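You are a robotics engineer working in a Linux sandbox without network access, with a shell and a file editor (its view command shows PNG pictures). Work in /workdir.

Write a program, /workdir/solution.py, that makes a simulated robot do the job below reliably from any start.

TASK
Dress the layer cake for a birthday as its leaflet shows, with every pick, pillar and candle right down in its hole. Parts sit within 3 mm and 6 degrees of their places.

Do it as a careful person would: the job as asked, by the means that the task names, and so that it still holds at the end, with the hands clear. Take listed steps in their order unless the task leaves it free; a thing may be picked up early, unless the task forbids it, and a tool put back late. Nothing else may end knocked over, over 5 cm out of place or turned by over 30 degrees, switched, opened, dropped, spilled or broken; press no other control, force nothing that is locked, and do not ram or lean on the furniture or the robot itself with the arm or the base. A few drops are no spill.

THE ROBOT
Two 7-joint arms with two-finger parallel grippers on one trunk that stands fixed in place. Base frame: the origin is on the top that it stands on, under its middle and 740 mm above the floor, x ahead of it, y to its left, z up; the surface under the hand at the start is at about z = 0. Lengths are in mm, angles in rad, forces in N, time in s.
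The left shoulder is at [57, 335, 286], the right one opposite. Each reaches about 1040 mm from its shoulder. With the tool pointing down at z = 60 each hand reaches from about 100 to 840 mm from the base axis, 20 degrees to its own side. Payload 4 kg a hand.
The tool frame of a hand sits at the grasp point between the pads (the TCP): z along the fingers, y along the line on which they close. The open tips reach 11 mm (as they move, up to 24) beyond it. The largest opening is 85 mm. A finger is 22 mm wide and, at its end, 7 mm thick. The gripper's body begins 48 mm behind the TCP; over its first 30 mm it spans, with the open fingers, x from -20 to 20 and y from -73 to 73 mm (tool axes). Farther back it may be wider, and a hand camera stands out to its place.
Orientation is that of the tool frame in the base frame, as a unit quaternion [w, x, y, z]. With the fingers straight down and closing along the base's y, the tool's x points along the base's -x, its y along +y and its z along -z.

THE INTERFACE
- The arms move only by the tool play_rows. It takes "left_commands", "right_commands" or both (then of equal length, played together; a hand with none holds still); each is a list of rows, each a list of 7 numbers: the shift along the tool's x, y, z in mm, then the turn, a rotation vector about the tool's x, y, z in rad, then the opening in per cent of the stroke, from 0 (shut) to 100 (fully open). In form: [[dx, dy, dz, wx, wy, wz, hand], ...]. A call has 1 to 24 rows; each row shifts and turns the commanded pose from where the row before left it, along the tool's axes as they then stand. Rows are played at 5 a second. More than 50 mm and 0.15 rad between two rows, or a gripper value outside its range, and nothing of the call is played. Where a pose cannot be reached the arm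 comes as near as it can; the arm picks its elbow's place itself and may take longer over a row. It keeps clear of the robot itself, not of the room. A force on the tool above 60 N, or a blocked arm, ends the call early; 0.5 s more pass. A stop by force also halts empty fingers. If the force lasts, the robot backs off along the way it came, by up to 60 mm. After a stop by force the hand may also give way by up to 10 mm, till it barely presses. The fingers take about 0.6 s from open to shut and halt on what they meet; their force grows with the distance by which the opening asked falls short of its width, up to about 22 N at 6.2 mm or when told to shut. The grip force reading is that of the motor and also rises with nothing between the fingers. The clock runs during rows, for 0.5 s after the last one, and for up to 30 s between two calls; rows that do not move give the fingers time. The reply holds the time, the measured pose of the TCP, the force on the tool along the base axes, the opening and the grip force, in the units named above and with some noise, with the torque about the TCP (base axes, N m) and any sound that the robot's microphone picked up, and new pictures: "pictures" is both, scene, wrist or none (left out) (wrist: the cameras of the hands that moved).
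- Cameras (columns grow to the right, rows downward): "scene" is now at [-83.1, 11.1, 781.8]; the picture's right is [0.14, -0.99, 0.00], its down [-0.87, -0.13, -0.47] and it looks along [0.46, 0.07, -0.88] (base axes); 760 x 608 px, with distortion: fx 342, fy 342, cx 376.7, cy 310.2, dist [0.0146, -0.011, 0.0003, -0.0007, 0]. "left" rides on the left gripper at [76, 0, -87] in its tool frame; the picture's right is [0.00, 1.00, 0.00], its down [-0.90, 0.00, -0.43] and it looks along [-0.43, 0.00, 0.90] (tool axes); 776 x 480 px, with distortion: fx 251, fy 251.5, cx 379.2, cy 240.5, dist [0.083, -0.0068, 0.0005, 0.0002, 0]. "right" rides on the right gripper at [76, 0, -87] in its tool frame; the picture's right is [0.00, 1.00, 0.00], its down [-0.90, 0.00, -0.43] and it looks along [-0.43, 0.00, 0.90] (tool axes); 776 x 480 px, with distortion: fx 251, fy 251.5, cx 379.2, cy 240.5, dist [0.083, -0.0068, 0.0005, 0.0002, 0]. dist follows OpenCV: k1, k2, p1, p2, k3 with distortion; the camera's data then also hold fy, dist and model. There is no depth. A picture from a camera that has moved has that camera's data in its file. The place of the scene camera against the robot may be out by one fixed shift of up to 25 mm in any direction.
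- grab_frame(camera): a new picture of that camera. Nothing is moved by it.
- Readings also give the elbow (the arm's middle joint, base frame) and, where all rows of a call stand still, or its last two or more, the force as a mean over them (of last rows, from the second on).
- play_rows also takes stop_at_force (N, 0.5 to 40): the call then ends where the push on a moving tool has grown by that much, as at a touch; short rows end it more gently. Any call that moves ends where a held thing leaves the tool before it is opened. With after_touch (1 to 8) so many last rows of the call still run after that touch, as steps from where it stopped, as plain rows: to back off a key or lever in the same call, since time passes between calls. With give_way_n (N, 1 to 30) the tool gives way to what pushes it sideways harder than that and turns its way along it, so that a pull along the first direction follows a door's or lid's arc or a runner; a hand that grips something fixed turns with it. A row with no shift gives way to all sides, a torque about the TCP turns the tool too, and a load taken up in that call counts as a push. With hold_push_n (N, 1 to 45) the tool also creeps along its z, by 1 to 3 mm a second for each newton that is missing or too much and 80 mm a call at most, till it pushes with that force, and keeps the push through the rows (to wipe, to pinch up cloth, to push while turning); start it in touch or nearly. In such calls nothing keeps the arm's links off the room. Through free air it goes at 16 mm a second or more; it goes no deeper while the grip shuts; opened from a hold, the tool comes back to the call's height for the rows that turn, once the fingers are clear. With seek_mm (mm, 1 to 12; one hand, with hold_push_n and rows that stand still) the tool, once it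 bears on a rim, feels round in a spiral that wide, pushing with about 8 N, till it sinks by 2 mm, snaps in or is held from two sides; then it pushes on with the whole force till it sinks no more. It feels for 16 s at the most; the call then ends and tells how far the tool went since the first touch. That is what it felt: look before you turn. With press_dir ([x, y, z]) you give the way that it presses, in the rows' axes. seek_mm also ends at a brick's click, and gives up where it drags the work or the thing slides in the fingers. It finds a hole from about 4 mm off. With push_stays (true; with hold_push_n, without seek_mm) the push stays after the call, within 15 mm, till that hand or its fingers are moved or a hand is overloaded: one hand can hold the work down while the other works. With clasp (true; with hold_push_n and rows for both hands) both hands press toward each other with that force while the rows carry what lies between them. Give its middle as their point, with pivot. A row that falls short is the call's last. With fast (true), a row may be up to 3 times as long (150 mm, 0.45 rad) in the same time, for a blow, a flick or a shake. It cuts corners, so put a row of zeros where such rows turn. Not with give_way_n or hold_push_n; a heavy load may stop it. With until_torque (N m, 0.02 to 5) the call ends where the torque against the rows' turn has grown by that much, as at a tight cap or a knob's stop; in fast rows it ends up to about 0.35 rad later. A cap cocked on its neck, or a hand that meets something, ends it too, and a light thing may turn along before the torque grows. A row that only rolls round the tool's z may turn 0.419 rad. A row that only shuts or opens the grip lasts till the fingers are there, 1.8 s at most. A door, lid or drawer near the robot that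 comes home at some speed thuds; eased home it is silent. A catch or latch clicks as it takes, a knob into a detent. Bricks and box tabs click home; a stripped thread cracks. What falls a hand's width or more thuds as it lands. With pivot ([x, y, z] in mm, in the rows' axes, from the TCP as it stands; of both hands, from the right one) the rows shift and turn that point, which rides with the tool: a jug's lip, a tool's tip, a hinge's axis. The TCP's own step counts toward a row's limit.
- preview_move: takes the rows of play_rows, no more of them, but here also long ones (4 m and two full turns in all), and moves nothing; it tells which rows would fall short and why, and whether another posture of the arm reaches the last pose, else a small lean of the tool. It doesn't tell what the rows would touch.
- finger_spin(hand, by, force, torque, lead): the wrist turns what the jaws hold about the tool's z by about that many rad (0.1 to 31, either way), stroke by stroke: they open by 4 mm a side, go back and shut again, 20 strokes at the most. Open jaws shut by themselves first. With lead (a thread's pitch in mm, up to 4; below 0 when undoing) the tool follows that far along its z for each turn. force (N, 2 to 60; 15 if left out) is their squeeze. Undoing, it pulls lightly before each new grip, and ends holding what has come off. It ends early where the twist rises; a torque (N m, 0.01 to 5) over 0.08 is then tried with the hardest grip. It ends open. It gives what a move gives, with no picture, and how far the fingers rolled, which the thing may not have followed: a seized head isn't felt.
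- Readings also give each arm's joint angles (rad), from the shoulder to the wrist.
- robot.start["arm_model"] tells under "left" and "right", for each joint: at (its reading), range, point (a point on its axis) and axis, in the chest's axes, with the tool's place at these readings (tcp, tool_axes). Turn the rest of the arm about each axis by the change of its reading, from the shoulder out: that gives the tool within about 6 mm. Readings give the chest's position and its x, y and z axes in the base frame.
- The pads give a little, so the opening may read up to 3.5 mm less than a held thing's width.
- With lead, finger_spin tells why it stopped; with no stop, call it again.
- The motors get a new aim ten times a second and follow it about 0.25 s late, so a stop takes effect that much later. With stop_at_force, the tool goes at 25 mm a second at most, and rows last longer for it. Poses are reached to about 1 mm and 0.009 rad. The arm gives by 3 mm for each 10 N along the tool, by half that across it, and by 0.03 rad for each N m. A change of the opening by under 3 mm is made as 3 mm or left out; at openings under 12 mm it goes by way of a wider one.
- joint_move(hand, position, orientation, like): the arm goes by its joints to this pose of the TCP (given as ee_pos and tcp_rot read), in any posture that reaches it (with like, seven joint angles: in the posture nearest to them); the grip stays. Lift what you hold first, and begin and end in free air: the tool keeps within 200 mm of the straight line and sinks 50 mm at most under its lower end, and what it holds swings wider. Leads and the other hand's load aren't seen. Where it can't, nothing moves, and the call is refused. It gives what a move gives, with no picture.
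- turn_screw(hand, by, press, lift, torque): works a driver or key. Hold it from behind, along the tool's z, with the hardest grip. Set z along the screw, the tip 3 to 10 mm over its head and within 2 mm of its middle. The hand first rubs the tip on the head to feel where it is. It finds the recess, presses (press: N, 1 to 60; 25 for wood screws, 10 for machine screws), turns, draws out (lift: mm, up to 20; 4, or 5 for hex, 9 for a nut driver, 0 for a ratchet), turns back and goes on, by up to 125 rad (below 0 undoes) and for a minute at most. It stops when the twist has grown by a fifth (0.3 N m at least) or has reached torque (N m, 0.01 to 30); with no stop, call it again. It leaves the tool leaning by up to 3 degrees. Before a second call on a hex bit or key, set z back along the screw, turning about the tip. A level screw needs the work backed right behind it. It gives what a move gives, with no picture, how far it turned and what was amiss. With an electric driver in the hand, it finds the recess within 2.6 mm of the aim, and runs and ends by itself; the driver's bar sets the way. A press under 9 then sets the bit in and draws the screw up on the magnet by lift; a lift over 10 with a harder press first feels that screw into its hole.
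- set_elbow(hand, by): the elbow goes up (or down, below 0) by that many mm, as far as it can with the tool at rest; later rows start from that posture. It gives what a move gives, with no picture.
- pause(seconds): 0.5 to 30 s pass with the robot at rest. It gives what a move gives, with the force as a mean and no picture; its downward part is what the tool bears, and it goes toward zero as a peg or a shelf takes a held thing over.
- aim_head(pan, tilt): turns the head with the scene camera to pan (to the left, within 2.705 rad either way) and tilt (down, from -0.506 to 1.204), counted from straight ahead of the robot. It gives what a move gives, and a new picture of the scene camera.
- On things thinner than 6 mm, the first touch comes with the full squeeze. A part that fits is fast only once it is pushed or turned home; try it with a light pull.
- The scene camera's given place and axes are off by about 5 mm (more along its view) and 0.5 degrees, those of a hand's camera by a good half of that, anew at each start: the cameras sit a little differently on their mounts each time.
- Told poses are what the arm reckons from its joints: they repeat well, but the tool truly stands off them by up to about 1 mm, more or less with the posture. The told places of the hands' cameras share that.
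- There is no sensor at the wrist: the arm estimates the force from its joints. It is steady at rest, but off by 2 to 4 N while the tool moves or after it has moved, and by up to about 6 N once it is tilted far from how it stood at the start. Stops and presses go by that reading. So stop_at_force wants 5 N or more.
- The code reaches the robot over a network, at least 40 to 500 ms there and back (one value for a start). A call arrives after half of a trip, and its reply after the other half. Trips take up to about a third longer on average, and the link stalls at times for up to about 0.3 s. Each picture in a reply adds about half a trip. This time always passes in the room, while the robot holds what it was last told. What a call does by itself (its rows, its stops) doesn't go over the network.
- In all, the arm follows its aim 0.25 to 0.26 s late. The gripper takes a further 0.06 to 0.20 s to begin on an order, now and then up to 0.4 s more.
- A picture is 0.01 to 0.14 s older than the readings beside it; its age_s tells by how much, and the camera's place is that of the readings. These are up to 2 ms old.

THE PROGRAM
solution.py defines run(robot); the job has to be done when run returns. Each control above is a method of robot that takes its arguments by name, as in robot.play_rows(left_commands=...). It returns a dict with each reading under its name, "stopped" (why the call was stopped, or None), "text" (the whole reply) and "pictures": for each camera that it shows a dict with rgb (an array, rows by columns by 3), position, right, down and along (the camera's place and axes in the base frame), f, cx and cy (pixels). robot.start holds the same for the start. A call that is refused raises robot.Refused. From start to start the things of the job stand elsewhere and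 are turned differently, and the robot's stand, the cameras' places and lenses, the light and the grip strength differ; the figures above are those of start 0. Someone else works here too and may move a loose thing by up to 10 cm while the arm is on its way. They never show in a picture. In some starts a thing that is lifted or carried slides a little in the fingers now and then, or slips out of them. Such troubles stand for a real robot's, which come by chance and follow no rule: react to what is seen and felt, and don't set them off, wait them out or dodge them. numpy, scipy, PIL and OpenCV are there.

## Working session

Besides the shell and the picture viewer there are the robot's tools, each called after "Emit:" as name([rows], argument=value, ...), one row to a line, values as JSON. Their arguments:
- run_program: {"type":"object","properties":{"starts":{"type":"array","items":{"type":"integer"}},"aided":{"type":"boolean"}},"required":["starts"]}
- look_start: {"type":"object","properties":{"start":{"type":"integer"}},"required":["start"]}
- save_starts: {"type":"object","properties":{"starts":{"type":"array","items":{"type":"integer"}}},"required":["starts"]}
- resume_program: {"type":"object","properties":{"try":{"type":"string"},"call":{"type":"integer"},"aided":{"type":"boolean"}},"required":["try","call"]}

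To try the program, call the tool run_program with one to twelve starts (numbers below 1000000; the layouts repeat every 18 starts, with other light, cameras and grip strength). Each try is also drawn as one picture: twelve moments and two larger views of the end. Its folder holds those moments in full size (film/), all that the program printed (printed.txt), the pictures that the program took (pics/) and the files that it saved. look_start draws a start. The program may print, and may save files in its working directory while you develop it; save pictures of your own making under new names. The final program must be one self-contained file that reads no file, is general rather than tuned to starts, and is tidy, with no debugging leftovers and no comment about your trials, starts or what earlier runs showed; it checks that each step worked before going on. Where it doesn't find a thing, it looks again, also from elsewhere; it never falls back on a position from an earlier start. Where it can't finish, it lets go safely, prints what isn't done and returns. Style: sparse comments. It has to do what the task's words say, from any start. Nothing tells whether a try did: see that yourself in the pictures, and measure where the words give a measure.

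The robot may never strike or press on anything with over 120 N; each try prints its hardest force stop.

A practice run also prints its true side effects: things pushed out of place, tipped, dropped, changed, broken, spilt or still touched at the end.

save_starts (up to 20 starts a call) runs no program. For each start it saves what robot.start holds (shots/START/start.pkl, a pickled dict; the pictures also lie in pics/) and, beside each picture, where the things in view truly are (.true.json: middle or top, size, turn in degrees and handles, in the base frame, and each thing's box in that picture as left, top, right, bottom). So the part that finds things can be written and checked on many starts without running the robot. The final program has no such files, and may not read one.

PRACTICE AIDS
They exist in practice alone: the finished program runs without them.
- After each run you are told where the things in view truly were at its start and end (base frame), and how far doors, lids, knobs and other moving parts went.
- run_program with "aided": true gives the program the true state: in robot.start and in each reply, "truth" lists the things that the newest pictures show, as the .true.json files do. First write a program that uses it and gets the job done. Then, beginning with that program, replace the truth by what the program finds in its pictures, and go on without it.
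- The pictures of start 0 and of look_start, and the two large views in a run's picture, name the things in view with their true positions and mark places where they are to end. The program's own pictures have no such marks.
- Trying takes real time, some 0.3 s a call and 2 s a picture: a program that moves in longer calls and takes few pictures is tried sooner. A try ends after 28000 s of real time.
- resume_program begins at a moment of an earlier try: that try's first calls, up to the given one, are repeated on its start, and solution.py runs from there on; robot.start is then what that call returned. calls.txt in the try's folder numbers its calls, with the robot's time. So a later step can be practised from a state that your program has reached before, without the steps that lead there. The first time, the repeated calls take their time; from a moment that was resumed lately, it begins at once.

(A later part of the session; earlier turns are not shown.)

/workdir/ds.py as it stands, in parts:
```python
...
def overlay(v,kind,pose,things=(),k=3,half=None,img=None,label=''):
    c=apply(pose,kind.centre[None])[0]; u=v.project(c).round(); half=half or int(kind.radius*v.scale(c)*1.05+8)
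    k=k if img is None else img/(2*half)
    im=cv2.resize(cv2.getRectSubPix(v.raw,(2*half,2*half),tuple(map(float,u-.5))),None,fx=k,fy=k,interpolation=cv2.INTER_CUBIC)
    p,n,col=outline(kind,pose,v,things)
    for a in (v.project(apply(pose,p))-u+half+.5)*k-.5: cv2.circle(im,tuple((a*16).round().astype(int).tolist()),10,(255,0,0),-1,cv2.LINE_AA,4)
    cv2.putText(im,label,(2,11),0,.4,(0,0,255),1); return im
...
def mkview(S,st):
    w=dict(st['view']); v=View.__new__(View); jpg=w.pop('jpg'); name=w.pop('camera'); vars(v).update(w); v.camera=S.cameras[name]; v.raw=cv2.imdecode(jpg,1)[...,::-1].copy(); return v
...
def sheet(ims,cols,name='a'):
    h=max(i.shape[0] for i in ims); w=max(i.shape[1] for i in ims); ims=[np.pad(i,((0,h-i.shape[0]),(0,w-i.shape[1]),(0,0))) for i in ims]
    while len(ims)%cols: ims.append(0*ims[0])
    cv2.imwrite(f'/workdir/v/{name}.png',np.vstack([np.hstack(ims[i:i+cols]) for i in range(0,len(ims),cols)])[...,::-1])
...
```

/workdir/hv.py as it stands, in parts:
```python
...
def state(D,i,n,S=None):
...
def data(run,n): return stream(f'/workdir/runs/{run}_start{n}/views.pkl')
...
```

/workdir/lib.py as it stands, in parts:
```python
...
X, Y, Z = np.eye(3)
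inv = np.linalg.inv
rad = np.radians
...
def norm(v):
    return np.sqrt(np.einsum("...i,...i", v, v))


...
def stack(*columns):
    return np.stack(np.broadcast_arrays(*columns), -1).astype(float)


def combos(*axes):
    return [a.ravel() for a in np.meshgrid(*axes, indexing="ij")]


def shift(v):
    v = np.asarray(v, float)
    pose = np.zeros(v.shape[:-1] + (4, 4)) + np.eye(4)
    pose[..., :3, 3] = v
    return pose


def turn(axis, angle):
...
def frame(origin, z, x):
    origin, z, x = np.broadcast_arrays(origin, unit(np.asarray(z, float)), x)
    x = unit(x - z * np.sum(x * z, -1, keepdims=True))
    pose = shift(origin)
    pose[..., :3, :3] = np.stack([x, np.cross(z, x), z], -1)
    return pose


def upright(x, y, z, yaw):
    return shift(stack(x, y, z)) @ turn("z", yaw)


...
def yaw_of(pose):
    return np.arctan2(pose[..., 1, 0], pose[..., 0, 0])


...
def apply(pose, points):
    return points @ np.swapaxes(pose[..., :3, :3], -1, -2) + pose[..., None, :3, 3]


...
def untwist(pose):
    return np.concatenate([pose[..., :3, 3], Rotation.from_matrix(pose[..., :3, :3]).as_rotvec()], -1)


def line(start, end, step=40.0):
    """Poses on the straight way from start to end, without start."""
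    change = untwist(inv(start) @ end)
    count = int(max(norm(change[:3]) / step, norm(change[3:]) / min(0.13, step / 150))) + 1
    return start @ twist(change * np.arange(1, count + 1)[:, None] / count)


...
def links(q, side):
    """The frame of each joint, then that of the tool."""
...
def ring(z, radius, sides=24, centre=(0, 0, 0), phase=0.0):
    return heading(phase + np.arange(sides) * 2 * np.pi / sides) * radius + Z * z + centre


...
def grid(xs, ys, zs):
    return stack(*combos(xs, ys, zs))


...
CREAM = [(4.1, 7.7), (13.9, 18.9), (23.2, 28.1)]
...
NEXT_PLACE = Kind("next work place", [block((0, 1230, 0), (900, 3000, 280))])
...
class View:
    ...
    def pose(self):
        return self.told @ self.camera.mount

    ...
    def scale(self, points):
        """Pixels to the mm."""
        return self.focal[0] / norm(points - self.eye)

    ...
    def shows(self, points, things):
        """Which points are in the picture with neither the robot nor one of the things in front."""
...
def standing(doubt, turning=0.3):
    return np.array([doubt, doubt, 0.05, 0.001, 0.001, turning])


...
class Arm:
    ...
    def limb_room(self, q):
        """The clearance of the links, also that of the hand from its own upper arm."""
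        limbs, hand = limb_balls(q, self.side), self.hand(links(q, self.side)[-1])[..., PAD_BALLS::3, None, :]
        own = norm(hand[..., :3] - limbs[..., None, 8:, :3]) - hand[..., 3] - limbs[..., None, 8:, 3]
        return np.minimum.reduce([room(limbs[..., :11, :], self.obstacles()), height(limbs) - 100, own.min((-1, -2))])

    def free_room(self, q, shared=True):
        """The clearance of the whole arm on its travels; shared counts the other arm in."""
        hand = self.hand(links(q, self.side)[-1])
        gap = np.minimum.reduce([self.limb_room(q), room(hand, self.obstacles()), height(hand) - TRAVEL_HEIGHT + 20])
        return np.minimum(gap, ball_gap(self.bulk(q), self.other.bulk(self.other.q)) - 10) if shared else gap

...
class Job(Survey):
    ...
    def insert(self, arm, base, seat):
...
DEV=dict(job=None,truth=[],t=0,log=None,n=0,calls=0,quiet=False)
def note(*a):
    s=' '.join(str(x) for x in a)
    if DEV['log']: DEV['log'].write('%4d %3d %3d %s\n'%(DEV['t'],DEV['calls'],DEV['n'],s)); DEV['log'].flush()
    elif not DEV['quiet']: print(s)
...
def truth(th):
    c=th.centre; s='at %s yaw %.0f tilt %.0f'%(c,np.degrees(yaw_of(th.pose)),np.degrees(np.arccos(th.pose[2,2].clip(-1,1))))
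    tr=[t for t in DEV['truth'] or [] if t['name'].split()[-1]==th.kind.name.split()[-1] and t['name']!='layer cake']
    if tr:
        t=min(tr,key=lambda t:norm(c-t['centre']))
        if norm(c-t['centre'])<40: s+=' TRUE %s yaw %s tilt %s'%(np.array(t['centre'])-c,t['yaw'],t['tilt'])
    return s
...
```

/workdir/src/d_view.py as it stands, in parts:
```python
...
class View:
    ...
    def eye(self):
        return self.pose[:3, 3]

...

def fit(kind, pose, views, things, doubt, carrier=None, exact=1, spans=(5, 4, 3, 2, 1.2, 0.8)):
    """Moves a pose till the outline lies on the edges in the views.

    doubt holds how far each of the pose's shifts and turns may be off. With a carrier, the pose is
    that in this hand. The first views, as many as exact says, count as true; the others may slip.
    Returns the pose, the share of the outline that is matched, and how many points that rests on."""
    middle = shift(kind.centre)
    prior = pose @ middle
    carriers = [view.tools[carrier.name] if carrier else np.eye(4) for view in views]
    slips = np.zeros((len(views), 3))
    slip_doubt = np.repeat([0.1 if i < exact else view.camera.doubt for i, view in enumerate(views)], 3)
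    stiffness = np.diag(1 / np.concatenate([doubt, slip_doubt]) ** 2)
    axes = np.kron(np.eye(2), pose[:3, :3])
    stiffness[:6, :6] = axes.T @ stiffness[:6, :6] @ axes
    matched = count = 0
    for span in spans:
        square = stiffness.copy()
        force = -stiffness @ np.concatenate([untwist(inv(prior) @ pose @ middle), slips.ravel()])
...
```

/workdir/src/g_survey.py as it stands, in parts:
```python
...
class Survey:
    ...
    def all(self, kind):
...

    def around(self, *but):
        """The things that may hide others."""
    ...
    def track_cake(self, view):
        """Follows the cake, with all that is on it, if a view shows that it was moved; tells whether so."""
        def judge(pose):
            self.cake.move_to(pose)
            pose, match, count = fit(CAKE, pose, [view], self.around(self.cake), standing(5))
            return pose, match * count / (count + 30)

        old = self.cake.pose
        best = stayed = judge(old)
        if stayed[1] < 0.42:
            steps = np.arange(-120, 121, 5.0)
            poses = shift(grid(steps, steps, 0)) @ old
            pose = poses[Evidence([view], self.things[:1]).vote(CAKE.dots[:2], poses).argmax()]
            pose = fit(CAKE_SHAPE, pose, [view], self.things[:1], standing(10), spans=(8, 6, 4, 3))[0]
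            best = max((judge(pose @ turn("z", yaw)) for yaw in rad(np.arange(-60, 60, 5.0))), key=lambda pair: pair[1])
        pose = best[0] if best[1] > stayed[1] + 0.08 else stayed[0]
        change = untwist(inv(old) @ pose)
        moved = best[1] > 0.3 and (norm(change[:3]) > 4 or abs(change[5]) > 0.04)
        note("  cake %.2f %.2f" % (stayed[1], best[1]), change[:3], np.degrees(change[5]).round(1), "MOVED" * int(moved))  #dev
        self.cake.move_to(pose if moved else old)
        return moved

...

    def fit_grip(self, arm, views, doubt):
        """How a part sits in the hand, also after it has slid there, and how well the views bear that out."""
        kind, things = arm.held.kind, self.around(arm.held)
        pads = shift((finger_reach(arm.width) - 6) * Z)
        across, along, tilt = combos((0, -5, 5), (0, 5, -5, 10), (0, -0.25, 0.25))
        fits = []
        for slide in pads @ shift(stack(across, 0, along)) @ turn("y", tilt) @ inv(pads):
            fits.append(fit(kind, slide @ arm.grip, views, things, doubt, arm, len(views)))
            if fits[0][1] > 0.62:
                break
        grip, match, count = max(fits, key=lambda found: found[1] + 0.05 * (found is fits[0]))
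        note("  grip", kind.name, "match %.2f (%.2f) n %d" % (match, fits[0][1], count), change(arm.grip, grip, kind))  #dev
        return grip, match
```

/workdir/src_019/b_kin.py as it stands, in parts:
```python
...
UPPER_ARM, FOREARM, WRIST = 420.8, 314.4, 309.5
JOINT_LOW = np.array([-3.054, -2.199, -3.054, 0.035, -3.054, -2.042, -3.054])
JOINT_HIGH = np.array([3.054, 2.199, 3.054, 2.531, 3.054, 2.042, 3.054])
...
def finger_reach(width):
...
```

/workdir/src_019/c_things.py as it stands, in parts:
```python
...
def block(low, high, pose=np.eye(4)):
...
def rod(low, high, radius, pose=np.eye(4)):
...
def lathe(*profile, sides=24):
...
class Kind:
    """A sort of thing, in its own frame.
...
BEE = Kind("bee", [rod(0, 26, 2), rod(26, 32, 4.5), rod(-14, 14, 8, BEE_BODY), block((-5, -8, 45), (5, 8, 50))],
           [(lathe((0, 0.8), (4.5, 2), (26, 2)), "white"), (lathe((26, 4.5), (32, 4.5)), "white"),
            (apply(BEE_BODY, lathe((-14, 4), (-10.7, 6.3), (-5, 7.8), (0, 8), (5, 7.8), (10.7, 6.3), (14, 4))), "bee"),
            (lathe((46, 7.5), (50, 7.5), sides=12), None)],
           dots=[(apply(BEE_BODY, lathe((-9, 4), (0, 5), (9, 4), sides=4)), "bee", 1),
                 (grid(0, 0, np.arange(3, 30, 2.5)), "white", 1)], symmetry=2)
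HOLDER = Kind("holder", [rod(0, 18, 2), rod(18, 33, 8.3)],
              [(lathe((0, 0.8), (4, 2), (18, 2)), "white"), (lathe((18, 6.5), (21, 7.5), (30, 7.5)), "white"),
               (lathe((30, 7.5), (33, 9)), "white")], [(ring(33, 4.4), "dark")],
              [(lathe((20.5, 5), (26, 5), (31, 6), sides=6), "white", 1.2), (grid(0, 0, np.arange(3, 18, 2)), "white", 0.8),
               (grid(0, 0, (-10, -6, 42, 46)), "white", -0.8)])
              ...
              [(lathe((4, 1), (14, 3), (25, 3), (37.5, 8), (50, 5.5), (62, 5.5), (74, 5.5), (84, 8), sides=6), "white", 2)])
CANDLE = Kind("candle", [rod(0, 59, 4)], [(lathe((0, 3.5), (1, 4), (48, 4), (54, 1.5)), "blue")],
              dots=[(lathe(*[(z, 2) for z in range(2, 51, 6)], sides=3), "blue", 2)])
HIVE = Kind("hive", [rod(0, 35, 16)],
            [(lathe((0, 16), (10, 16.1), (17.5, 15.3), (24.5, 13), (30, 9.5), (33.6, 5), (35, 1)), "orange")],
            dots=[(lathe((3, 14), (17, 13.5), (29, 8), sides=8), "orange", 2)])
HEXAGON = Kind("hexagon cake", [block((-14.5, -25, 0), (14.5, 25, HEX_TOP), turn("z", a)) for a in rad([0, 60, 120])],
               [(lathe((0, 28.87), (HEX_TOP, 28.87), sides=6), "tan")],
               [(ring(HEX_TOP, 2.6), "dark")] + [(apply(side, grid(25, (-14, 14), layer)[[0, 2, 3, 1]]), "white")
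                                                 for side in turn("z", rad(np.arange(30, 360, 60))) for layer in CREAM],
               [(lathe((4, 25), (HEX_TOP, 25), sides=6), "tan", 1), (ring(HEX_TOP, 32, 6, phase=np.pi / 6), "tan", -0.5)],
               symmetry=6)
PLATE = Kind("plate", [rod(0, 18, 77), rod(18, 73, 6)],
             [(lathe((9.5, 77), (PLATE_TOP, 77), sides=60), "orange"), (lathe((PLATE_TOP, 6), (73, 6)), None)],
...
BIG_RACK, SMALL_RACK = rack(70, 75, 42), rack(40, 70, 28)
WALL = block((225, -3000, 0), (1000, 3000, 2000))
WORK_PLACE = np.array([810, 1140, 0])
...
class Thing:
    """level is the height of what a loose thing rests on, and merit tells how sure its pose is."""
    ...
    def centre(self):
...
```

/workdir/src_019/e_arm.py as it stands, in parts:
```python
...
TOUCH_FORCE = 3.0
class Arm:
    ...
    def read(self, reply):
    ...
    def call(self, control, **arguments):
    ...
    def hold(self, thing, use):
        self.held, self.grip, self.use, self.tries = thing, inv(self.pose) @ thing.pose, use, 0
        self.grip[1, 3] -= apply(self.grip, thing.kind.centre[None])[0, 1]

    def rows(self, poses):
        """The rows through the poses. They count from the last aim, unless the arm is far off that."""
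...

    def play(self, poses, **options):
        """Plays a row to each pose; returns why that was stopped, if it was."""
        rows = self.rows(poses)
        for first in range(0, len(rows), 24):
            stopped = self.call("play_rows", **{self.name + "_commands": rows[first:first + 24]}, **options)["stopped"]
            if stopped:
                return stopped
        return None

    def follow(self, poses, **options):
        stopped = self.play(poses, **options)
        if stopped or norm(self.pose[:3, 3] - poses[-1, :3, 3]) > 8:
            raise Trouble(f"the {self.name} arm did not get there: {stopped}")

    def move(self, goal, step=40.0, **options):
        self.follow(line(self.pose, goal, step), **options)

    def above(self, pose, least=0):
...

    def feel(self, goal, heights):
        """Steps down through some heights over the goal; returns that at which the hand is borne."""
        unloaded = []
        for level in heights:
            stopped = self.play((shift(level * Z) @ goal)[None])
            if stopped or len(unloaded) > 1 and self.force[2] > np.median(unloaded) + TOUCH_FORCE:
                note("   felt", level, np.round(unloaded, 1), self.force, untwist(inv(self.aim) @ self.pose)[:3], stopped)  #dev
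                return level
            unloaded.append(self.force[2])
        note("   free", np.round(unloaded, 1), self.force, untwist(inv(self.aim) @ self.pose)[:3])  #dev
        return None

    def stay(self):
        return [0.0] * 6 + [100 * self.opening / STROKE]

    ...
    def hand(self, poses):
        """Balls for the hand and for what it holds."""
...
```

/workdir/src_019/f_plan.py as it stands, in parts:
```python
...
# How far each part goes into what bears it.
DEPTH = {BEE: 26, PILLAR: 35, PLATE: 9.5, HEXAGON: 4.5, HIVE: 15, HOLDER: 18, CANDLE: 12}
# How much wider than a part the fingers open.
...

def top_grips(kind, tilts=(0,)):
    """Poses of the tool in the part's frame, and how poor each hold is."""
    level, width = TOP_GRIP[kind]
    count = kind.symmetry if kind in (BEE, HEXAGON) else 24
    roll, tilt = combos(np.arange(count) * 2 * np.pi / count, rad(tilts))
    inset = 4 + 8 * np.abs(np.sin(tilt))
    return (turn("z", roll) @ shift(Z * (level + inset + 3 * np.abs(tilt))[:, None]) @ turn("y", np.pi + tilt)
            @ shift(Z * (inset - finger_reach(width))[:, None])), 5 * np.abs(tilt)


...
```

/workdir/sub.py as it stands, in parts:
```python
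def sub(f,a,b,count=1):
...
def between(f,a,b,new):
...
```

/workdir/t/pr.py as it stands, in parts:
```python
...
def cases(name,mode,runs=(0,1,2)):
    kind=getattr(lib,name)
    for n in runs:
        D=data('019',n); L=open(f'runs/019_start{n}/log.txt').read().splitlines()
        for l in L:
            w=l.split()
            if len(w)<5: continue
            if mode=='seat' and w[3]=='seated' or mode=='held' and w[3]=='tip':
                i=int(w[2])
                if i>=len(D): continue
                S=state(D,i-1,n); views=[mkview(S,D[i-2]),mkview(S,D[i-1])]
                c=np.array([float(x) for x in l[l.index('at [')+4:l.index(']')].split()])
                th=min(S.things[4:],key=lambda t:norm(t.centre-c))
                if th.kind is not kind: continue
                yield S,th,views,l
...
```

```bash
cd /workdir && grep -n -B6 -A4 "blocked" runs/019_start*/log.txt | cut -c1-230 | sed 's/runs.019_//' ; grep -n -B3 -A2 "get there: None" runs/019_start*/log.txt | cut -c1-200 | sed 's/runs.019_//' | head -24
```

```text
start2/log.txt-1062-2994 1688 458   refit hexagon cake match 0.80 n 120 vote 0.68 shown 1.00 d [-0.2  0.3 -0. ] [ 0.  -0.   0.4]
start2/log.txt-1063-2996 1689 458    settle 0 [-0.2 -0.1 -0.1]
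start2/log.txt-1064-3001 1693 458   closed 45.6 [-0.5  0.3 -0. ] [2.  0.9 0.3] at [488.2 255.3  17.9] yaw 2 tilt 0 TRUE [-1.2 -0.3  0.1] yaw 32.0 tilt 0
start2/log.txt-1065-3006 1696 459   grip hexagon cake match 0.69 (0.69) n 198 d [-3.  -0.1  3. ] [-0.3 -0.6  0. ]
start2/log.txt-1066-3010 1698 460   grip hexagon cake match 0.64 (0.64) n 97 d [-4.7  0.6  4.2] [-0.1 -2.5 -0.4]
start2/log.txt-1067-3011 1699 461   refit plate match 0.66 n 151 vote 0.57 shown 0.44 d [-0.9  0.5  0. ] [-0.  -0.  -0.1]
start2/log.txt:1068:3017 1701 461 STOP play_rows stopped in row 11 (right hand): the arm was blocked; the commanded pose is now the measured one
start2/log.txt:1069:3017 1701 461 !!  the right arm did not get there: stopped in row 11 (right hand): the arm was blocked; the commanded pose is now the measured one
start2/log.txt-1070-3020 1703 462   grip hexagon cake match 0.69 (0.69) n 97 d [-4.6  0.4  4.2] [ 0.2 -2.6 -0.7]
start2/log.txt-1071-3026 1706 463   cake 0.48 0.48 [ 0.1 -0.1 -0. ] -0.4 
start2/log.txt-1072-3031 1708 464   grip hexagon cake match 0.64 (0.64) n 97 d [-4.4  0.6  4.1] [-0.  -2.4 -0.6]
start2/log.txt-1073-3032 1709 465   refit plate match 0.67 n 156 vote 0.65 shown 0.47 d [-0.4 -0.2  0. ] [ 0.  -0.   0.3]
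--
start2/log.txt-1108-3125 1787 479   grip hexagon cake match 0.66 (0.40) n 588 d [-2.   0.5 -0.6] [-0.9  5.5 -1.1]
start2/log.txt-1109-3125 1787 479   off [-0.8  1.4  1.5] [-4.5  2.8  0.1]
start2/log.txt-1110-3131 1790 481   refit plate match 0.68 n 143 vote 0.69 shown 0.39 d [ 0.3 -0.5  0. ] [ 0.   0.  -1.7]
start2/log.txt-1111-3131 1790 481   side off [ 1.  -0.2  1.4]
start2/log.txt-1112-3131 1790 481   grip hexagon cake match 0.64 (0.64) n 582 d [-0.1 -0.2 -0.9] [-0.1 -0.1  0.3]
start2/log.txt-1113-3131 1790 481 !!  the hexagon cake has slid in the fingers
start2/log.txt:1114:3133 1791 481 STOP play_rows stopped in row 5 (right hand): the arm was blocked (forearm on something outside); the commanded pose is now the measured one
start2/log.txt-1115-3136 1793 482   grip hexagon cake match 0.65 (0.65) n 376 d [ 0.4 -0.2  0.4] [-0.8  0.4 -0.1]
start2/log.txt-1116-3140 1795 483   cake 0.46 0.46 [ 0.1 -0.2 -0. ] -0.3 
start2/log.txt-1117-3150 1798 483   lost hexagon cake [485.4 254.6  26.1]
start2/log.txt-1118-3154 1801 483 !!  the hexagon cake has to be gripped anew
--
start5/log.txt-29-  68  33  19   explore [ 235. -312.    7.] ['bee', 'holder']
start5/log.txt-30-  94  41  21   cake 0.57 0.57 [-0.1  0.  -0. ] -0.0 
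start5/log.txt-31-  94  41  21   cand holder 0.63 [ 231. -316.   13.] -0.07
start5/log.txt-32-  94  41  21   cand holder 0.26 [ 268. -312.   13.] -0.23
start5/log.txt-33-  94  41  21   cand holder 0.24 [ 276. -314.    9.] -0.06
start5/log.txt-34-  94  41  21   explore [118. 297.   9.] ['bee', 'holder']
start5/log.txt:35: 101  43  21 STOP joint_move stopped (left hand): the arm was blocked; the commanded pose is now the measured one
start5/log.txt:36: 101  43  21 !!  the left arm was stopped: stopped (left hand): the arm was blocked; the commanded pose is now the measured one
start5/log.txt-37- 101  43  21   cand holder 0.26 [ 268. -312.   13.] -0.23
start5/log.txt-38- 101  43  21   cand holder 0.24 [ 276. -314.    9.] -0.06
start5/log.txt-39- 101  43  21   explore [118. 297.   9.] ['bee', 'holder']
start5/log.txt-40- 114  49  23   cake 0.55 0.55 [-0.1  0.1 -0. ] 0.0 
start3/log.txt-273- 860 460 116   refit rack match 0.58 n 73 vote 0.85 shown 0.64 d [-0.1  0.3 -0. ] [ 0. -0. -0.]
start3/log.txt-274- 860 460 116   refit bee match 0.82 n 13 vote 0.86 shown 0.21 d [-0.4  0.3  0. ] [-1.8 -0.2 -0.8]
start3/log.txt-275- 860 460 116   refit bee match 0.81 n 68 vote 0.93 shown 1.00 d [-0.1  0.3 -0.2] [-0.6 -1.2 -0.5]
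start3/log.txt:276: 861 461 116 !!  the right arm did not get there: None
start3/log.txt-277- 869 466 117   cake 0.34 0.19 [-1.5 -1.3 -0. ] 2.6 
start3/log.txt-278- 869 466 117 == bee at [323.1 371.3   6.3] yaw 122 tilt 91 TRUE [-0.1 -1.3  1.7] yaw 122.0 tilt 90
--
start3/log.txt-288- 895 475 120   refit bee match 0.84 n 23 vote 0.78 shown 0.78 d [-0.6 -0.1  0.1] [-0.3 -1.4 -0.6]
start3/log.txt-289- 895 475 120   refit bee match 0.81 n 73 vote 0.92 shown 1.00 d [ 0.3 -0.5  0. ] [ 2.8 -1.1 -0.1]
start3/log.txt-290- 905 483 120    settle 6 [0.6 0.6 2.1]
start3/log.txt:291: 906 484 120 !!  the right arm did not get there: None
start3/log.txt-292- 914 489 121   cake 0.38 0.19 [-0.9 -1.5 -0. ] 2.2 
start3/log.txt-293- 914 489 121 == bee at [273.3 340.7   7.4] yaw -75 tilt 92
--
start3/log.txt-369-1166 622 155   refit rack match 0.69 n 89 vote 0.76 shown 0.79 d [ 0.1 -0.2 -0. ] [0.  0.  0.1]
start3/log.txt-370-1170 624 156   refit bee match 0.75 n 68 vote 0.86 shown 1.00 d [-0.3  0.4 -1.1] [-10.8  -3.9   1.4]
start3/log.txt-371-1170 624 156   refit rack match 0.65 n 66 vote 0.84 shown 0.62 d [-0.   0.1 -0. ] [ 0.  -0.  -0.1]
start3/log.txt:372:1172 625 156 !!  the right arm did not get there: None
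start3/log.txt-373-1180 630 157   cake 0.37 0.22 [-1.7 -2.5  0. ] 2.6 
start3/log.txt-374-1180 630 157 == bee at [141.2 191.3   8.9] yaw -14 tilt 90 TRUE [-0.2 -2.3 -0.9] yaw 161.0 tilt 90
--
start3/log.txt-383-1209 641 161   refit rack match 0.72 n 92 vote 0.77 shown 0.80 d [-0.2 -0.2 -0. ] [0. 0. 0.]
start3/log.txt-384-1213 643 162   refit bee match 0.81 n 66 vote 0.86 shown 1.00 d [-0.5  0.1 -0.1] [-1.2 -0.5  0.1]
start3/log.txt-385-1213 643 162   refit rack match 0.69 n 74 vote 0.87 shown 0.65 d [ 0.   0.3 -0. ] [ 0.  -0.  -0.1]
```

```bash
cd /workdir && sed -n '1699,1704p;1789,1794p' runs/019_start2/calls.txt | cut -c1-260; sed -n '41,46p' runs/019_start5/calls.txt | cut -c1-260; sed -n '459,464p' runs/019_start3/calls.txt | cut -c1-260; cat runs/019_start2/printed.txt | tail; cat > t/g1.py <<'E'
import sys; sys.path.insert(0,'/workdir')
from hv import *
for n,i in((2,461),(2,478),(2,481),(5,20),(3,115)):
    D=data('019',n); S=state(D,i,n); print(n,i,D[i]['t'])
    for a in S.arms:
        f=links(a.q,a.side); print('  ',a.name,'q',a.q,'elbow',f[3][:3,3].round(),'wrist',f[4][:3,3].round(),'tcp',a.pose[:3,3].round(),'z',a.pose[:3,2],'room',a.limb_room(a.q).round(),a.free_room(a.q).round())
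    print('   leaflet',S.leaflet.pose[:3,3],np.degrees(yaw_of(S.leaflet.pose)),'cake',S.cake.pose[:3,3],[t.pose[:3,3] for t in S.things if t.kind is NEXT_PLACE])
E
python t/g1.py
```

```text
1699 3011.1 s play_rows
1700 3014.1 s play_rows
1701 3017.8 s play_rows
1702 3019.1 s play_rows
1703 3020.2 s play_rows
1704 3024.0 s play_rows
1789 3130.5 s play_rows
1790 3131.3 s play_rows
1791 3133.7 s play_rows
1792 3135.1 s play_rows
1793 3136.0 s play_rows
1794 3140.4 s play_rows
41 94.5 s grab_frame
42 96.8 s joint_move
43 101.0 s joint_move
44 105.7 s joint_move
45 106.5 s play_rows
46 111.9 s play_rows
459 859.0 s play_rows
460 860.0 s play_rows
461 861.6 s play_rows
462 863.5 s play_rows
463 865.7 s play_rows
464 868.0 s play_rows
2 461 3020.2
   left q [ 0.32  0.61 -0.88  1.41  0.48  1.35 -0.19] elbow [282. 260. 636.] wrist [389. -27. 566.] tcp [391. -23. 256.] z [ 0.01  0.01 -1.  ] room 60.0 28.0
   right q [-0.27  1.25 -0.97  1.19  0.05  1.59  1.31] elbow [ 441. -442.  426.] wrist [ 663. -254.  307.] tcp [ 443. -107.  148.] z [-0.71  0.47 -0.52] room 16.0 16.0
   leaflet [538.74 -48.85   0.36] 0.7236228759032851 cake [373.96  11.78  -0.47] [array([ -71., -600.,    0.])]
2 478 3125.4
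   left q [ 0.41  0.84 -0.8   1.32  0.53  1.4  -0.22] elbow [343. 208. 572.] wrist [438. -72. 466.] tcp [397. -29. 163.] z [-0.13  0.14 -0.98] room 60.0 -5.0
   right q [-0.28  1.26 -0.97  1.19  0.04  1.59  1.32] elbow [ 440. -445.  426.] wrist [ 662. -259.  304.] tcp [ 440. -109.  148.] z [-0.72  0.48 -0.51] room 15.0 8.0
   leaflet [538.74 -48.85   0.36] 0.7236228759032851 cake [373.96  11.78  -0.47] [array([ -71., -600.,    0.])]
2 481 3136.0
   left q [ 0.5   0.82 -0.78  1.04  0.47  1.74 -0.16] elbow [326. 186. 579.] wrist [ 451. -100.  545.] tcp [397. -33. 248.] z [-0.17  0.22 -0.96] room 60.0 29.0
   right q [-0.27  1.26 -0.96  0.98  0.04  1.81  1.33] elbow [ 442. -441.  424.] wrist [ 704. -291.  337.] tcp [ 481. -143.  181.] z [-0.72  0.48 -0.5 ] room 7.0 7.0
   leaflet [538.74 -48.85   0.36] 0.7236228759032851 cake [373.96  11.78  -0.47] [array([ -71., -600.,    0.])]
5 20 94.4
   left q [ 1.1   1.05 -0.68  0.9   0.79  1.26  1.98] elbow [227.  10. 502.] wrist [ 209. -297.  433.] tcp [ 265. -329.  130.] z [ 0.18 -0.11 -0.98] room 60.0 14.0
   right q [-2.05  0.6  -1.04  1.61  0.54  1.25  2.46] elbow [ -49. -530.  639.] wrist [ 136. -764.  539.] tcp [ 136. -763.  230.] z [-0.  0. -1.] room 60.0 24.0
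   leaflet [490.9  -44.37   0.31] 0.20655195421371514 cake [285.54  11.26   0.  ] [array([-122., -597.,    0.])]
3 115 860.0
   left q [-0.61  0.34 -0.38  1.36  0.12  1.46 -1.29] elbow [172. 409. 684.] wrist [475. 483. 648.] tcp [475. 481. 339.] z [-0.   -0.01 -1.  ] room 60.0 60.0
   right q [ 1.19  1.41 -0.    0.1  -0.    1.71 -1.22] elbow [215.  56. 353.] wrist [332. 346. 373.] tcp [322. 327.  64.] z [-0.03 -0.06 -1.  ] room 60.0 -51.0
   leaflet [539.87 -97.23   0.45] 0.37201527266382023 cake [320.51 -15.98  -0.41] [array([ -71., -654.,    0.])]
```

```bash
cd /workdir && cat > t/p1.py <<'E'
import sys; sys.path.insert(0,'/workdir')
from sub import *
# models
sub('c_things.py','''lathe((-14, 4), (-10.7, 6.3), (-5, 7.8), (0, 8), (5, 7.8), (10.7, 6.3), (14, 4))), "bee"),''',
 '''lathe(*[(14 * np.cos(a), 8 * np.sin(a) ** 0.6) for a in rad(np.arange(10, 171, 20))])), "bee"),''')
sub('c_things.py','(lathe((26, 4.5), (32, 4.5)), "white")','(lathe((26, 4.5), (31, 4.5)), "white")')
sub('c_things.py','lathe((0, 3.5), (1, 4), (48, 4), (54, 1.5))','lathe((0, 3), (2, 4), (51, 4), (55.3, 1.4))')
sub('c_things.py','''HIVE = Kind("hive", [rod(0, 35, 16)],
            [(lathe((0, 16), (10, 16.1), (17.5, 15.3), (24.5, 13), (30, 9.5), (33.6, 5), (35, 1)), "orange")],''',
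'''HIVE = Kind("hive", [rod(0, 34, 16)],
            [(lathe((0, 16), (10, 16), (17, 15.2), (24, 12.8), (29.3, 9.3), (32.7, 5), (34, 1)), "orange")],''')
sub('c_things.py','''PLATE = Kind("plate"''','''SQUEEZED_HEXAGON = Kind(HEXAGON.name, HEXAGON.solids, *[[(points * [1, 0.9, 1], *rest) for points, *rest in part]
                                                        for part in (HEXAGON.hulls, HEXAGON.marks, HEXAGON.dots)])
PLATE = Kind("plate"''')
sub('c_things.py','WALL = block((225,','WALL = block((210,')
sub('b_kin.py','-3.054, 0.035, -3.054','-3.054, 0.2, -3.054')
# fit with carriers
sub('d_view.py','def fit(kind, pose, views, things, doubt, carrier=None, exact=1','def fit(kind, pose, views, things, doubt, carriers=None, exact=1')
sub('d_view.py','''With a carrier, the pose is
    that in this hand. The first''','''With carriers, one for each view,
    the pose counts from these. The first''')
sub('d_view.py','''    carriers = [view.tools[carrier.name] if carrier else np.eye(4) for view in views]
''','''    carriers = carriers or [np.eye(4)] * len(views)
''')
# arm
sub('e_arm.py','''        self.held, self.grip, self.use, self.tries = thing, inv(self.pose) @ thing.pose, use, 0
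        self.grip[1, 3] -= apply(self.grip, thing.kind.centre[None])[0, 1]
''','''        self.held, self.use, self.tries = thing, use, 0
        self.grip = squared(thing.kind, inv(self.pose) @ thing.pose, self.width)
''')
between('e_arm.py','    def play(self','    def follow(self','''    def play(self, poses, **options):
        """Plays a row to each pose; returns why that was stopped, if it was.

        A light hold is at times told as lost; the move then goes on."""
        for _ in range(len(poses) // 24 + 8):
            stopped = self.call("play_rows", **{self.name + "_commands": self.rows(poses[:24])}, **options)["stopped"]
            if not stopped:
                poses = poses[24:]
            elif "left the tool" in stopped and all(arm.width > 2 for arm in (self, self.other) if arm.held):
                first = norm(untwist(inv(self.pose) @ poses[:24]) * [1, 1, 1, 300, 300, 300]).argmin()
                poses = np.concatenate([line(self.pose, poses[first]), poses[first + 1:]])
                continue
            if stopped or not len(poses):
                break
        return stopped

''')
between('e_arm.py','    def feel(self','    def stay(self','''    def lower(self, goal, depth):
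        """Steps down into a hole, most finely at its rim and its end; returns the height at which the hand is borne."""
        rim = np.arange(depth + 4.2, max(depth - 5, 2), -0.8)
        forces = []
        for level in np.r_[rim, np.arange(rim[-1] - 2, 2.5, -2), np.arange(2, -0.5, -0.8)]:
            stopped = self.play((shift(level * Z) @ goal)[None])
            limit = TOUCH_FORCE + 1.5 * (2 < level < rim[-1])
            if stopped or len(forces) > 1 and self.force[2] > np.median(forces[:5]) + limit:
                note("   felt %.1f" % level, np.round(forces, 1), self.force, untwist(inv(self.aim) @ self.pose)[:3], stopped)  #dev
                break
            forces.append(self.force[2])
        else: note("   free", np.round(forces, 1), self.force, untwist(inv(self.aim) @ self.pose)[:3])  #dev
        return level

''')
sub('f_plan.py','HIVE: 15, HOLDER','HIVE: 14, HOLDER')
sub('f_plan.py','''def top_grips(''','''def has_flats(kind, width):
    """Whether pads that are so far apart lie on faces of a part, and so set its turn about its axis."""
    return kind is HEXAGON or kind is BEE and width > 12


def squared(kind, grip, width):
    """A part's pose in the hand as flat pads leave it: midway between them, with its axis along them."""
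    level = (finger_reach(width) * Z - 6 * Z - grip[:3, 3]) @ grip[:3, 2]
    held, axis = apply(grip, level * Z[None])[0] * [1, 0, 1], grip[:3, 2] * [1, 0, 1]
    return frame(held, axis, np.cross(Y, axis) if has_flats(kind, width) else grip[:3, 0]) @ shift(-level * Z)


def top_grips(''')
between('g_survey.py','    def fit_grip(self','\n\n\n','') if False else None
s=open('/workdir/src/g_survey.py').read(); i=s.index('    def fit_grip(self')
s=s[:i]+'''    def fit_grip(self, arm, views):
        """How a part sits in the hand, also after it has slid there, and how well the views bear that out."""
        kind, things = arm.held.kind, self.around(arm.held)
        grip = squared(kind, arm.grip, arm.width)
        pads = frame((finger_reach(arm.width) - 6) * Z, grip[:3, 2], np.cross(Y, grip[:3, 2]))
        carriers = [view.tools[arm.name] @ pads for view in views]
        flats = has_flats(kind, arm.width)
        doubt = np.array([2, 0.5, 2, 0.03, 0.08, 0.005 if flats else 0.1])
        rolls = (0, -0.18, 0.18, -0.36, 0.36) if flats and kind is BEE else (0,)
        across, along, pitch, roll = combos((0, -5, 5), (0, -5, 5, -10), (0, -0.25, 0.25), rolls)
        oddness = (across != 0) * 1 + (along != 0) + (pitch != 0) + (roll != 0)
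        slides = shift(stack(across, 0, along)) @ turn("y", pitch) @ turn("x", roll)
        found = (0, grip, 0)
        for i in np.argsort(oddness)[:36]:
            if found[0] > 0.68 - 0.05 * oddness[i]:
                break
            pose, match, count = fit(SQUEEZED_HEXAGON if kind is HEXAGON else kind, slides[i] @ inv(pads) @ grip,
                                     views, things, doubt, carriers, len(views))
            if not i: first = match  #dev
            found = max(found, (match * count / (count + 5) - 0.03 * oddness[i], pads @ pose, count), key=lambda one: one[0])
        note("  grip", kind.name, "match %.2f (%.2f) n %d" % (found[0], first, found[2]), change(grip, found[1], kind), "w %.1f" % arm.width)  #dev
        return found[1], found[0]


'''
open('/workdir/src/g_survey.py','w').write(s)
sub('g_survey.py','''        pose = best[0] if best[1] > stayed[1] + 0.08 else stayed[0]
        change = untwist(inv(old) @ pose)
        moved = best[1] > 0.3 and (norm(change[:3]) > 4 or abs(change[5]) > 0.04)
''','''        pose, match = best if best[1] > stayed[1] + 0.12 else stayed
        change = untwist(inv(old) @ pose)
        moved = match > 0.33 and norm(change[:3]) > 8
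''')
E
python t/p1.py && python build.py && cat > t/g2.py <<'E'
"""replay fit_grip at the recorded tip moments"""
import sys,re; sys.path.insert(0,'/workdir')
from hv import *
lib.DEV['quiet']=False
name=sys.argv[1]; kind=getattr(lib,name)
if len(sys.argv)>2:
    k=eval(sys.argv[2]); lib.SQUEEZED_HEXAGON=Kind(HEXAGON.name, HEXAGON.solids, *[[(p*k,*r) for p,*r in part] for part in (HEXAGON.hulls,HEXAGON.marks,HEXAGON.dots)])
ms=[]
for n in range(6):
    D=data('019',n); L=open(f'runs/019_start{n}/log.txt').read().splitlines(); last=-1
    for j,l in enumerate(L):
        w=l.split()
        if len(w)<5 or w[3]!='tip': continue
        i=int(w[2])
        if i>=len(D): continue
        S=state(D,i-1,n); arm=next((a for a in S.arms if a.held),None)
        if not arm or arm.held.kind is not kind: continue
        if name=='HEXAGON' and len(ms)>=30: break
        views=[mkview(S,D[i-2]),mkview(S,D[i-1])]
        so=next(k for k in L[j::-1] if 'side off' in k); views[1].told=shift([float(x) for x in so[so.index('[')+1:so.index(']')].split()])@views[1].told
        lib.DEV['quiet']=True; g,m=S.fit_grip(arm,views); ms.append(m)
        th=Thing(kind,arm.pose@g); lib.DEV['truth']=D[i-1]['truth']
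        old=next(k for k in L[j::-1] if ' grip ' in k).split('match')[1][:5]
        ax=inv(frame(0*Z,squared(kind,g,arm.width)[:3,2],np.cross(Y,g[:3,2])))@g
        if len(sys.argv)<3: print(n,i,'old',old,'new %.2f'%m,'w %.1f'%arm.width,'y %.1f'%apply(g,kind.centre[None])[0,1],'roll %.1f'%np.degrees(np.arcsin(g[1,2])),lib.truth(th))
print(np.mean(ms),np.sort(ms)[:5])
E
python t/g2.py HEXAGON
```

```text
0 1188 old  0.50 new 0.60 w 44.8 y 0.5 roll 1.0 at [356.88  23.66 179.22] yaw 125 tilt 4 TRUE [ 2.12 -1.66  0.78] yaw -25.0 tilt 4
1 354 old  0.52 new 0.65 w 45.6 y 0.1 roll 0.0 at [374.47  31.23 179.07] yaw 135 tilt 2 TRUE [ 1.53 -1.23 -0.07] yaw 105.0 tilt 2
1 360 old  0.53 new 0.62 w 45.6 y 0.0 roll -0.3 at [374.38  31.49 179.27] yaw 136 tilt 1 TRUE [ 1.62 -1.49 -0.27] yaw 106.0 tilt 2
1 366 old  0.57 new 0.60 w 45.6 y 0.1 roll -0.3 at [374.29  30.68 179.06] yaw 137 tilt 2 TRUE [ 0.71 -0.68 -0.06] yaw 107.0 tilt 3
1 387 old  0.51 new 0.63 w 45.1 y -0.3 roll -0.1 at [374.54  30.22 179.09] yaw 135 tilt 2 TRUE [ 0.46 -1.22  0.91] yaw -75.0 tilt 2
1 391 old  0.58 new 0.64 w 45.1 y -0.1 roll -0.8 at [371.73  29.79 179.23] yaw 134 tilt 3 TRUE [ 1.27 -1.79  0.77] yaw -76.0 tilt 3
1 411 old  0.43 new 0.55 w 44.9 y -0.6 roll -1.3 at [354.66  99.17 179.97] yaw -103 tilt 2 TRUE [ 0.34 -0.17  0.03] yaw -73.0 tilt 3
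1 417 old  0.48 new 0.59 w 44.9 y -0.5 roll -2.0 at [354.61  99.91 179.66] yaw -104 tilt 2 TRUE [0.39 0.09 0.34] yaw -74.0 tilt 4
1 419 old  0.51 new 0.65 w 44.9 y -0.8 roll -1.8 at [354.61  99.88 180.07] yaw -104 tilt 4 TRUE [ 1.39  0.12 -0.07] yaw -74.0 tilt 5
1 425 old  0.53 new 0.66 w 44.9 y -0.7 roll -1.4 at [355.55 100.03 180.23] yaw -104 tilt 2 TRUE [ 0.45 -0.03 -0.23] yaw -74.0 tilt 3
1 431 old  0.53 new 0.66 w 44.4 y -0.8 roll -1.4 at [354.77 100.07 179.15] yaw -105 tilt 1 TRUE [ 1.23  0.93 -0.15] yaw -75.0 tilt 3
1 435 old  0.51 new 0.59 w 44.9 y -0.3 roll -0.7 at [355.55 102.4  182.26] yaw -104 tilt 1 TRUE [ 0.45  0.6  -0.26] yaw -74.0 tilt 2
1 450 old  0.45 new 0.64 w 45.1 y -0.6 roll -0.4 at [306.14  47.65 180.55] yaw -166 tilt 2 TRUE [ 0.86 -0.65  0.45] yaw -136.0 tilt 3
2 358 old  0.52 new 0.60 w 45.2 y 0.1 roll 0.1 at [392.86  46.53 179.73] yaw -119 tilt 2 TRUE [0.14 1.47 0.27] yaw -89.0 tilt 2
2 373 old  0.52 new 0.67 w 45.2 y -1.0 roll 0.3 at [331.71   9.64 179.45] yaw 1 tilt 0 TRUE [-0.71  1.36 -0.45] yaw -29.0 tilt 1
2 379 old  0.50 new 0.66 w 45.2 y -1.1 roll 1.3 at [331.2   10.77 179.18] yaw 1 tilt 2 TRUE [-1.2   1.23 -1.18] yaw -29.0 tilt 2
2 381 old  0.49 new 0.66 w 45.2 y -1.0 roll 0.5 at [330.64  10.84 179.45] yaw 1 tilt 3 TRUE [-0.64  1.16 -0.45] yaw -29.0 tilt 4
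2 385 old  0.47 new 0.60 w 45.2 y -1.0 roll -0.4 at [326.98  10.87 182.9 ] yaw 0 tilt 1 TRUE [-0.98  1.13 -0.9 ] yaw -29.0 tilt 1
2 389 old  0.49 new 0.62 w 45.2 y -0.9 roll -0.6 at [329.35  10.14 179.25] yaw 2 tilt 2 TRUE [-1.35  0.86 -1.25] yaw -28.0 tilt 3
2 413 old  0.51 new 0.62 w 45.2 y -0.7 roll -0.1 at [329.51   9.37 180.4 ] yaw 1 tilt 1 TRUE [-0.51  0.63 -1.4 ] yaw -29.0 tilt 0
2 415 old  0.51 new 0.65 w 45.2 y -0.6 roll 0.2 at [329.74   9.8  179.49] yaw 1 tilt 0 TRUE [ 0.26  0.2  -0.49] yaw -29.0 tilt 0
2 419 old  0.53 new 0.70 w 45.2 y -0.8 roll 0.1 at [329.83  10.47 179.36] yaw 1 tilt 1 TRUE [-0.83  0.53 -1.36] yaw -29.0 tilt 1
2 423 old  0.50 new 0.66 w 45.2 y -0.6 roll 0.9 at [329.48  11.37 179.88] yaw 2 tilt 3 TRUE [-0.48  0.63 -0.88] yaw -28.0 tilt 3
2 441 old  0.49 new 0.62 w 45.6 y -0.9 roll 0.2 at [328.53  10.69 179.19] yaw 2 tilt 1 TRUE [-0.53  0.31 -1.19] yaw 152.0 tilt 2
2 445 old  0.51 new 0.65 w 46.0 y -0.7 roll -0.4 at [328.63  11.17 178.06] yaw 2 tilt 2 TRUE [ 0.37  0.83 -1.06] yaw 152.0 tilt 1
2 469 old  0.49 new 0.61 w 45.6 y 0.8 roll 0.2 at [392.64 -25.26 180.35] yaw 122 tilt 1 TRUE [ 0.36 -0.74  0.65] yaw 92.0 tilt 2
2 473 old  0.59 new 0.70 w 45.6 y 0.6 roll 1.0 at [393.55 -25.53 181.48] yaw 124 tilt 2 TRUE [ 0.45 -0.47  0.52] yaw 94.0 tilt 2
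2 477 old  0.61 new 0.68 w 45.6 y 0.5 roll 0.8 at [393.46 -26.45 181.45] yaw 122 tilt 1 TRUE [ 1.54 -1.55  0.55] yaw 92.0 tilt 1
2 496 old  0.52 new 0.64 w 44.9 y 1.1 roll 0.5 at [392.97 -24.37 179.38] yaw 127 tilt 5 TRUE [ 1.03 -0.63  0.62] yaw 37.0 tilt 5
2 502 old  0.54 new 0.71 w 44.9 y 0.8 roll 1.3 at [394.83 -23.74 179.61] yaw 123 tilt 5 TRUE [ 1.17 -0.26  0.39] yaw 33.0 tilt 5
0.6371311412898079 [0.55 0.59 0.59 0.6  0.6 ]
```

```bash
cd /workdir && (for k in "[1,0.88,1]" "[1,0.92,1]" "[1.02,0.9,1]"; do echo $k $(python t/g2.py HEXAGON "$k"); done) & (cd /workdir; for k in "[1.04,0.9,1]" "[1,0.9,1.03]" "[0.98,0.9,1]"; do echo $k $(python t/g2.py HEXAGON "$k"); done); wait
```

```text
[1,0.88,1] 0.6406481942214998 [0.56 0.57 0.58 0.6 0.6 ]
[1.04,0.9,1] 0.570792794093289 [0.48 0.49 0.5 0.51 0.53]
[1,0.92,1] 0.6084005127818207 [0.48 0.54 0.54 0.56 0.56]
[1,0.9,1.03] 0.5652812576660767 [0.44 0.49 0.51 0.51 0.51]
[1.02,0.9,1] 0.6004654355054005 [0.51 0.51 0.55 0.56 0.56]
[0.98,0.9,1] 0.6665317600138121 [0.59 0.6 0.61 0.61 0.62]
```

```bash
cd /workdir && (for k in "[.96,0.89,1]" "[.975,0.885,1]" "[.975,0.885,.98]"; do echo $k $(python t/g2.py HEXAGON "$k"); done) & (cd /workdir; cat > t/g3.py <<'E'
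import sys; sys.path.insert(0,'/workdir')
from hv import *
ims=[]
for n,i in((1,354),(2,373),(2,473)):
    D=data('019',n); S=state(D,i-1,n); arm=next(a for a in S.arms if a.held)
    for j in(2,1):
        v=mkview(S,D[i-j]); g,m=S.fit_grip(arm,[v]); ims.append(overlay(v,SQUEEZED_HEXAGON,arm.pose@g,S.around(arm.held),img=480)[:480,:480])
sheet(ims,3)
E
python t/g3.py); wait
```

```text
  grip hexagon cake match 0.72 (0.73) n 381 d [0.02 0.12 1.99] [ 0.2   2.23 -0.1 ] w 45.6
  grip hexagon cake match 0.58 (0.59) n 259 d [0.86 0.04 0.06] [-0.21  2.47  0.26] w 45.6
  grip hexagon cake match 0.80 (0.81) n 367 d [-0.35 -1.02  2.85] [ 0.39  0.45 -0.09] w 45.2
  grip hexagon cake match 0.63 (0.64) n 264 d [3.61 0.78 2.16] [ 0.65  1.01 -0.24] w 45.2
  grip hexagon cake match 0.75 (0.76) n 396 d [ 1.71  0.5  -1.64] [ 1.05 -0.28 -0.04] w 45.6
  grip hexagon cake match 0.58 (0.59) n 234 d [-0.48  0.9   0.01] [ 0.09  0.2  -0.02] w 45.6
[.96,0.89,1] 0.6684026769182883 [0.58 0.59 0.59 0.61 0.62]
[.975,0.885,1] 0.6705599454800962 [0.56 0.6 0.62 0.62 0.63]
[.975,0.885,.98] 0.6918350343997225 [0.61 0.61 0.64 0.64 0.65]
```

View /workdir/v/a.png

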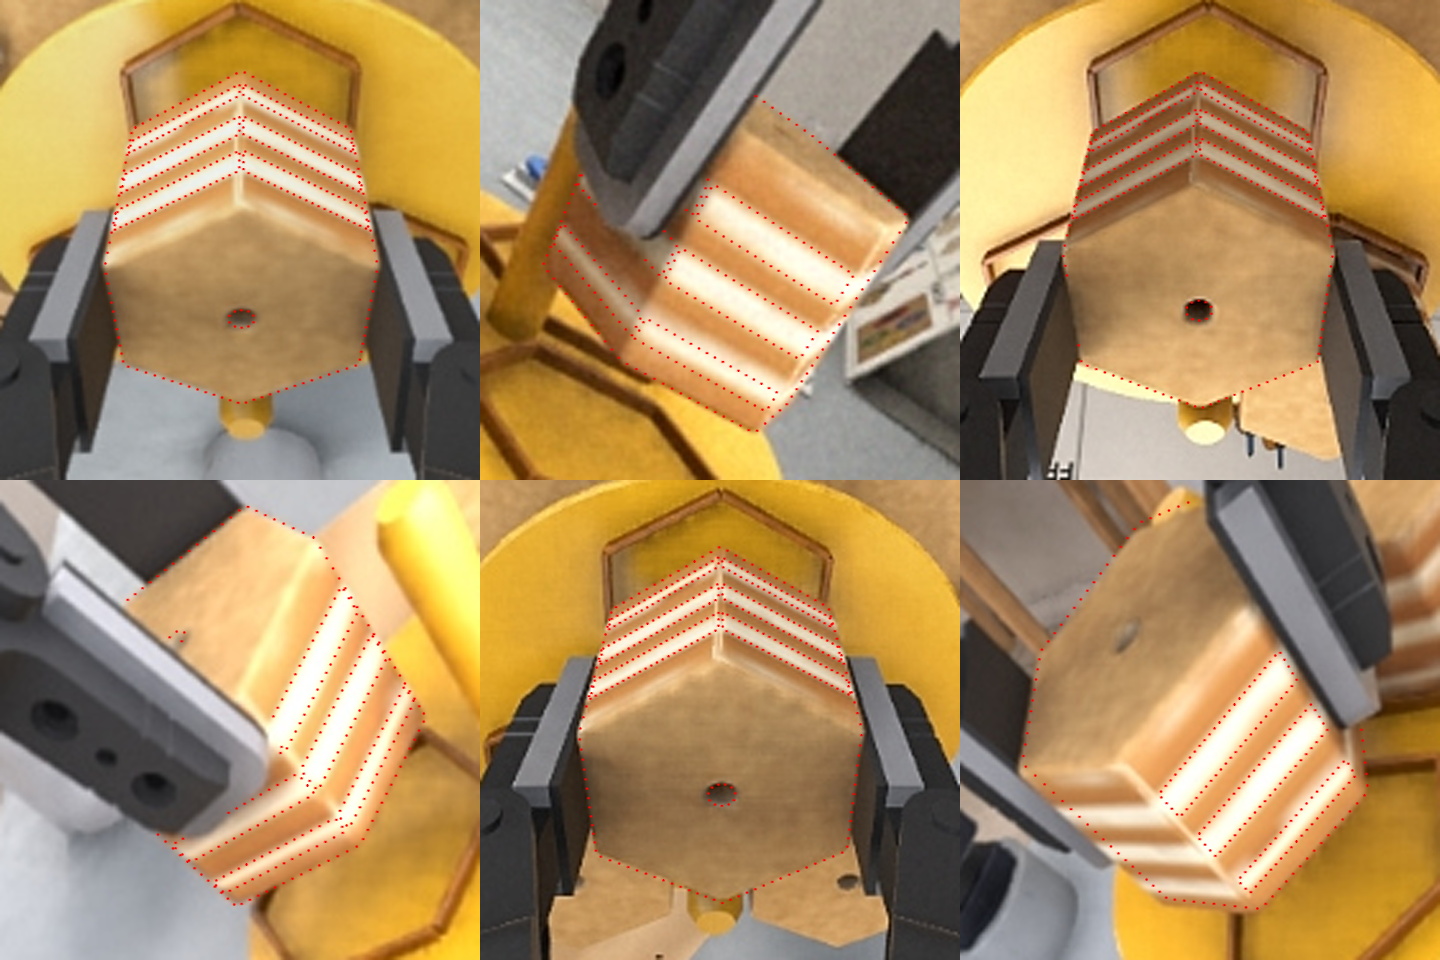

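```bash
cd /workdir && cat > t/g4.py <<'E'
import sys; sys.path.insert(0,'/workdir')
from hv import *
lib.DEV['quiet']=True
C=[]
for n in range(6):
    D=data('019',n); k=0
    for i in range(30,min(len(D),420),3):
        if D[i]['view']['camera']=='scene': continue
        S=state(D,i,n)
        hx=[t for t in S.all(HEXAGON) if abs(t.pose[2,3])<1 and not any(a.held is t for a in S.arms)]
        if not hx: continue
        v=mkview(S,D[i])
        for t in hx:
            if v.scale(t.centre)>1.15 and v.shows(apply(t.pose,HEXAGON.balls[:,:3]),S.around(t)).mean()>.9 and k<14:
                p=upright(*t.pose[:2,3],0,yaw_of(t.pose)); p,m,c=fit(HEXAGON,p,[v],S.around(t),standing(3))
                if m>.55: C.append((v,p,S.around(t))); k+=1
print(len(C))
def model(af,h,cream,bev=0,r=2.6):
    R=af/np.sqrt(3)
    return Kind('h',HEXAGON.solids,[(lathe((0,R),(h,R),sides=6),'tan')],[(ring(h,r),'dark')]+[(apply(side,grid(af/2,(-14,14),layer)[[0,2,3,1]]),'white') for side in turn('z',rad(np.arange(30,360,60))) for layer in cream],HEXAGON.dots)
def score(k): return np.mean([fit(k,p,[v],th,standing(2),spans=(2,1.2,.8,.8))[1] for v,p,th in C])
for af in(48.6,49.2,49.6,50,50.4):
    print(af,[round(score(model(af,h,CREAM)),3) for h in(34.5,35,35.5,36,36.5)])
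for d in(-.6,-.3,.3,.6): print(d,round(score(model(49.6,35.5,np.array(CREAM)+d)),3),round(score(model(49.6,35.5,np.array(CREAM)+[-d/2,d/2])),3),round(score(model(49.6,35.5,np.array(CREAM)*(1+d/20))),3))
E
python t/g4.py
```

```text
16
48.6 [np.float64(0.562), np.float64(0.615), np.float64(0.667), np.float64(0.712), np.float64(0.743)]
49.2 [np.float64(0.687), np.float64(0.735), np.float64(0.771), np.float64(0.782), np.float64(0.771)]
49.6 [np.float64(0.753), np.float64(0.784), np.float64(0.791), np.float64(0.771), np.float64(0.738)]
50 [np.float64(0.781), np.float64(0.783), np.float64(0.758), np.float64(0.717), np.float64(0.673)]
50.4 [np.float64(0.763), np.float64(0.734), np.float64(0.689), np.float64(0.637), np.float64(0.586)]
-0.6 0.782 0.794 0.787
-0.3 0.788 0.795 0.792
0.3 0.79 0.785 0.784
0.6 0.785 0.775 0.772
```

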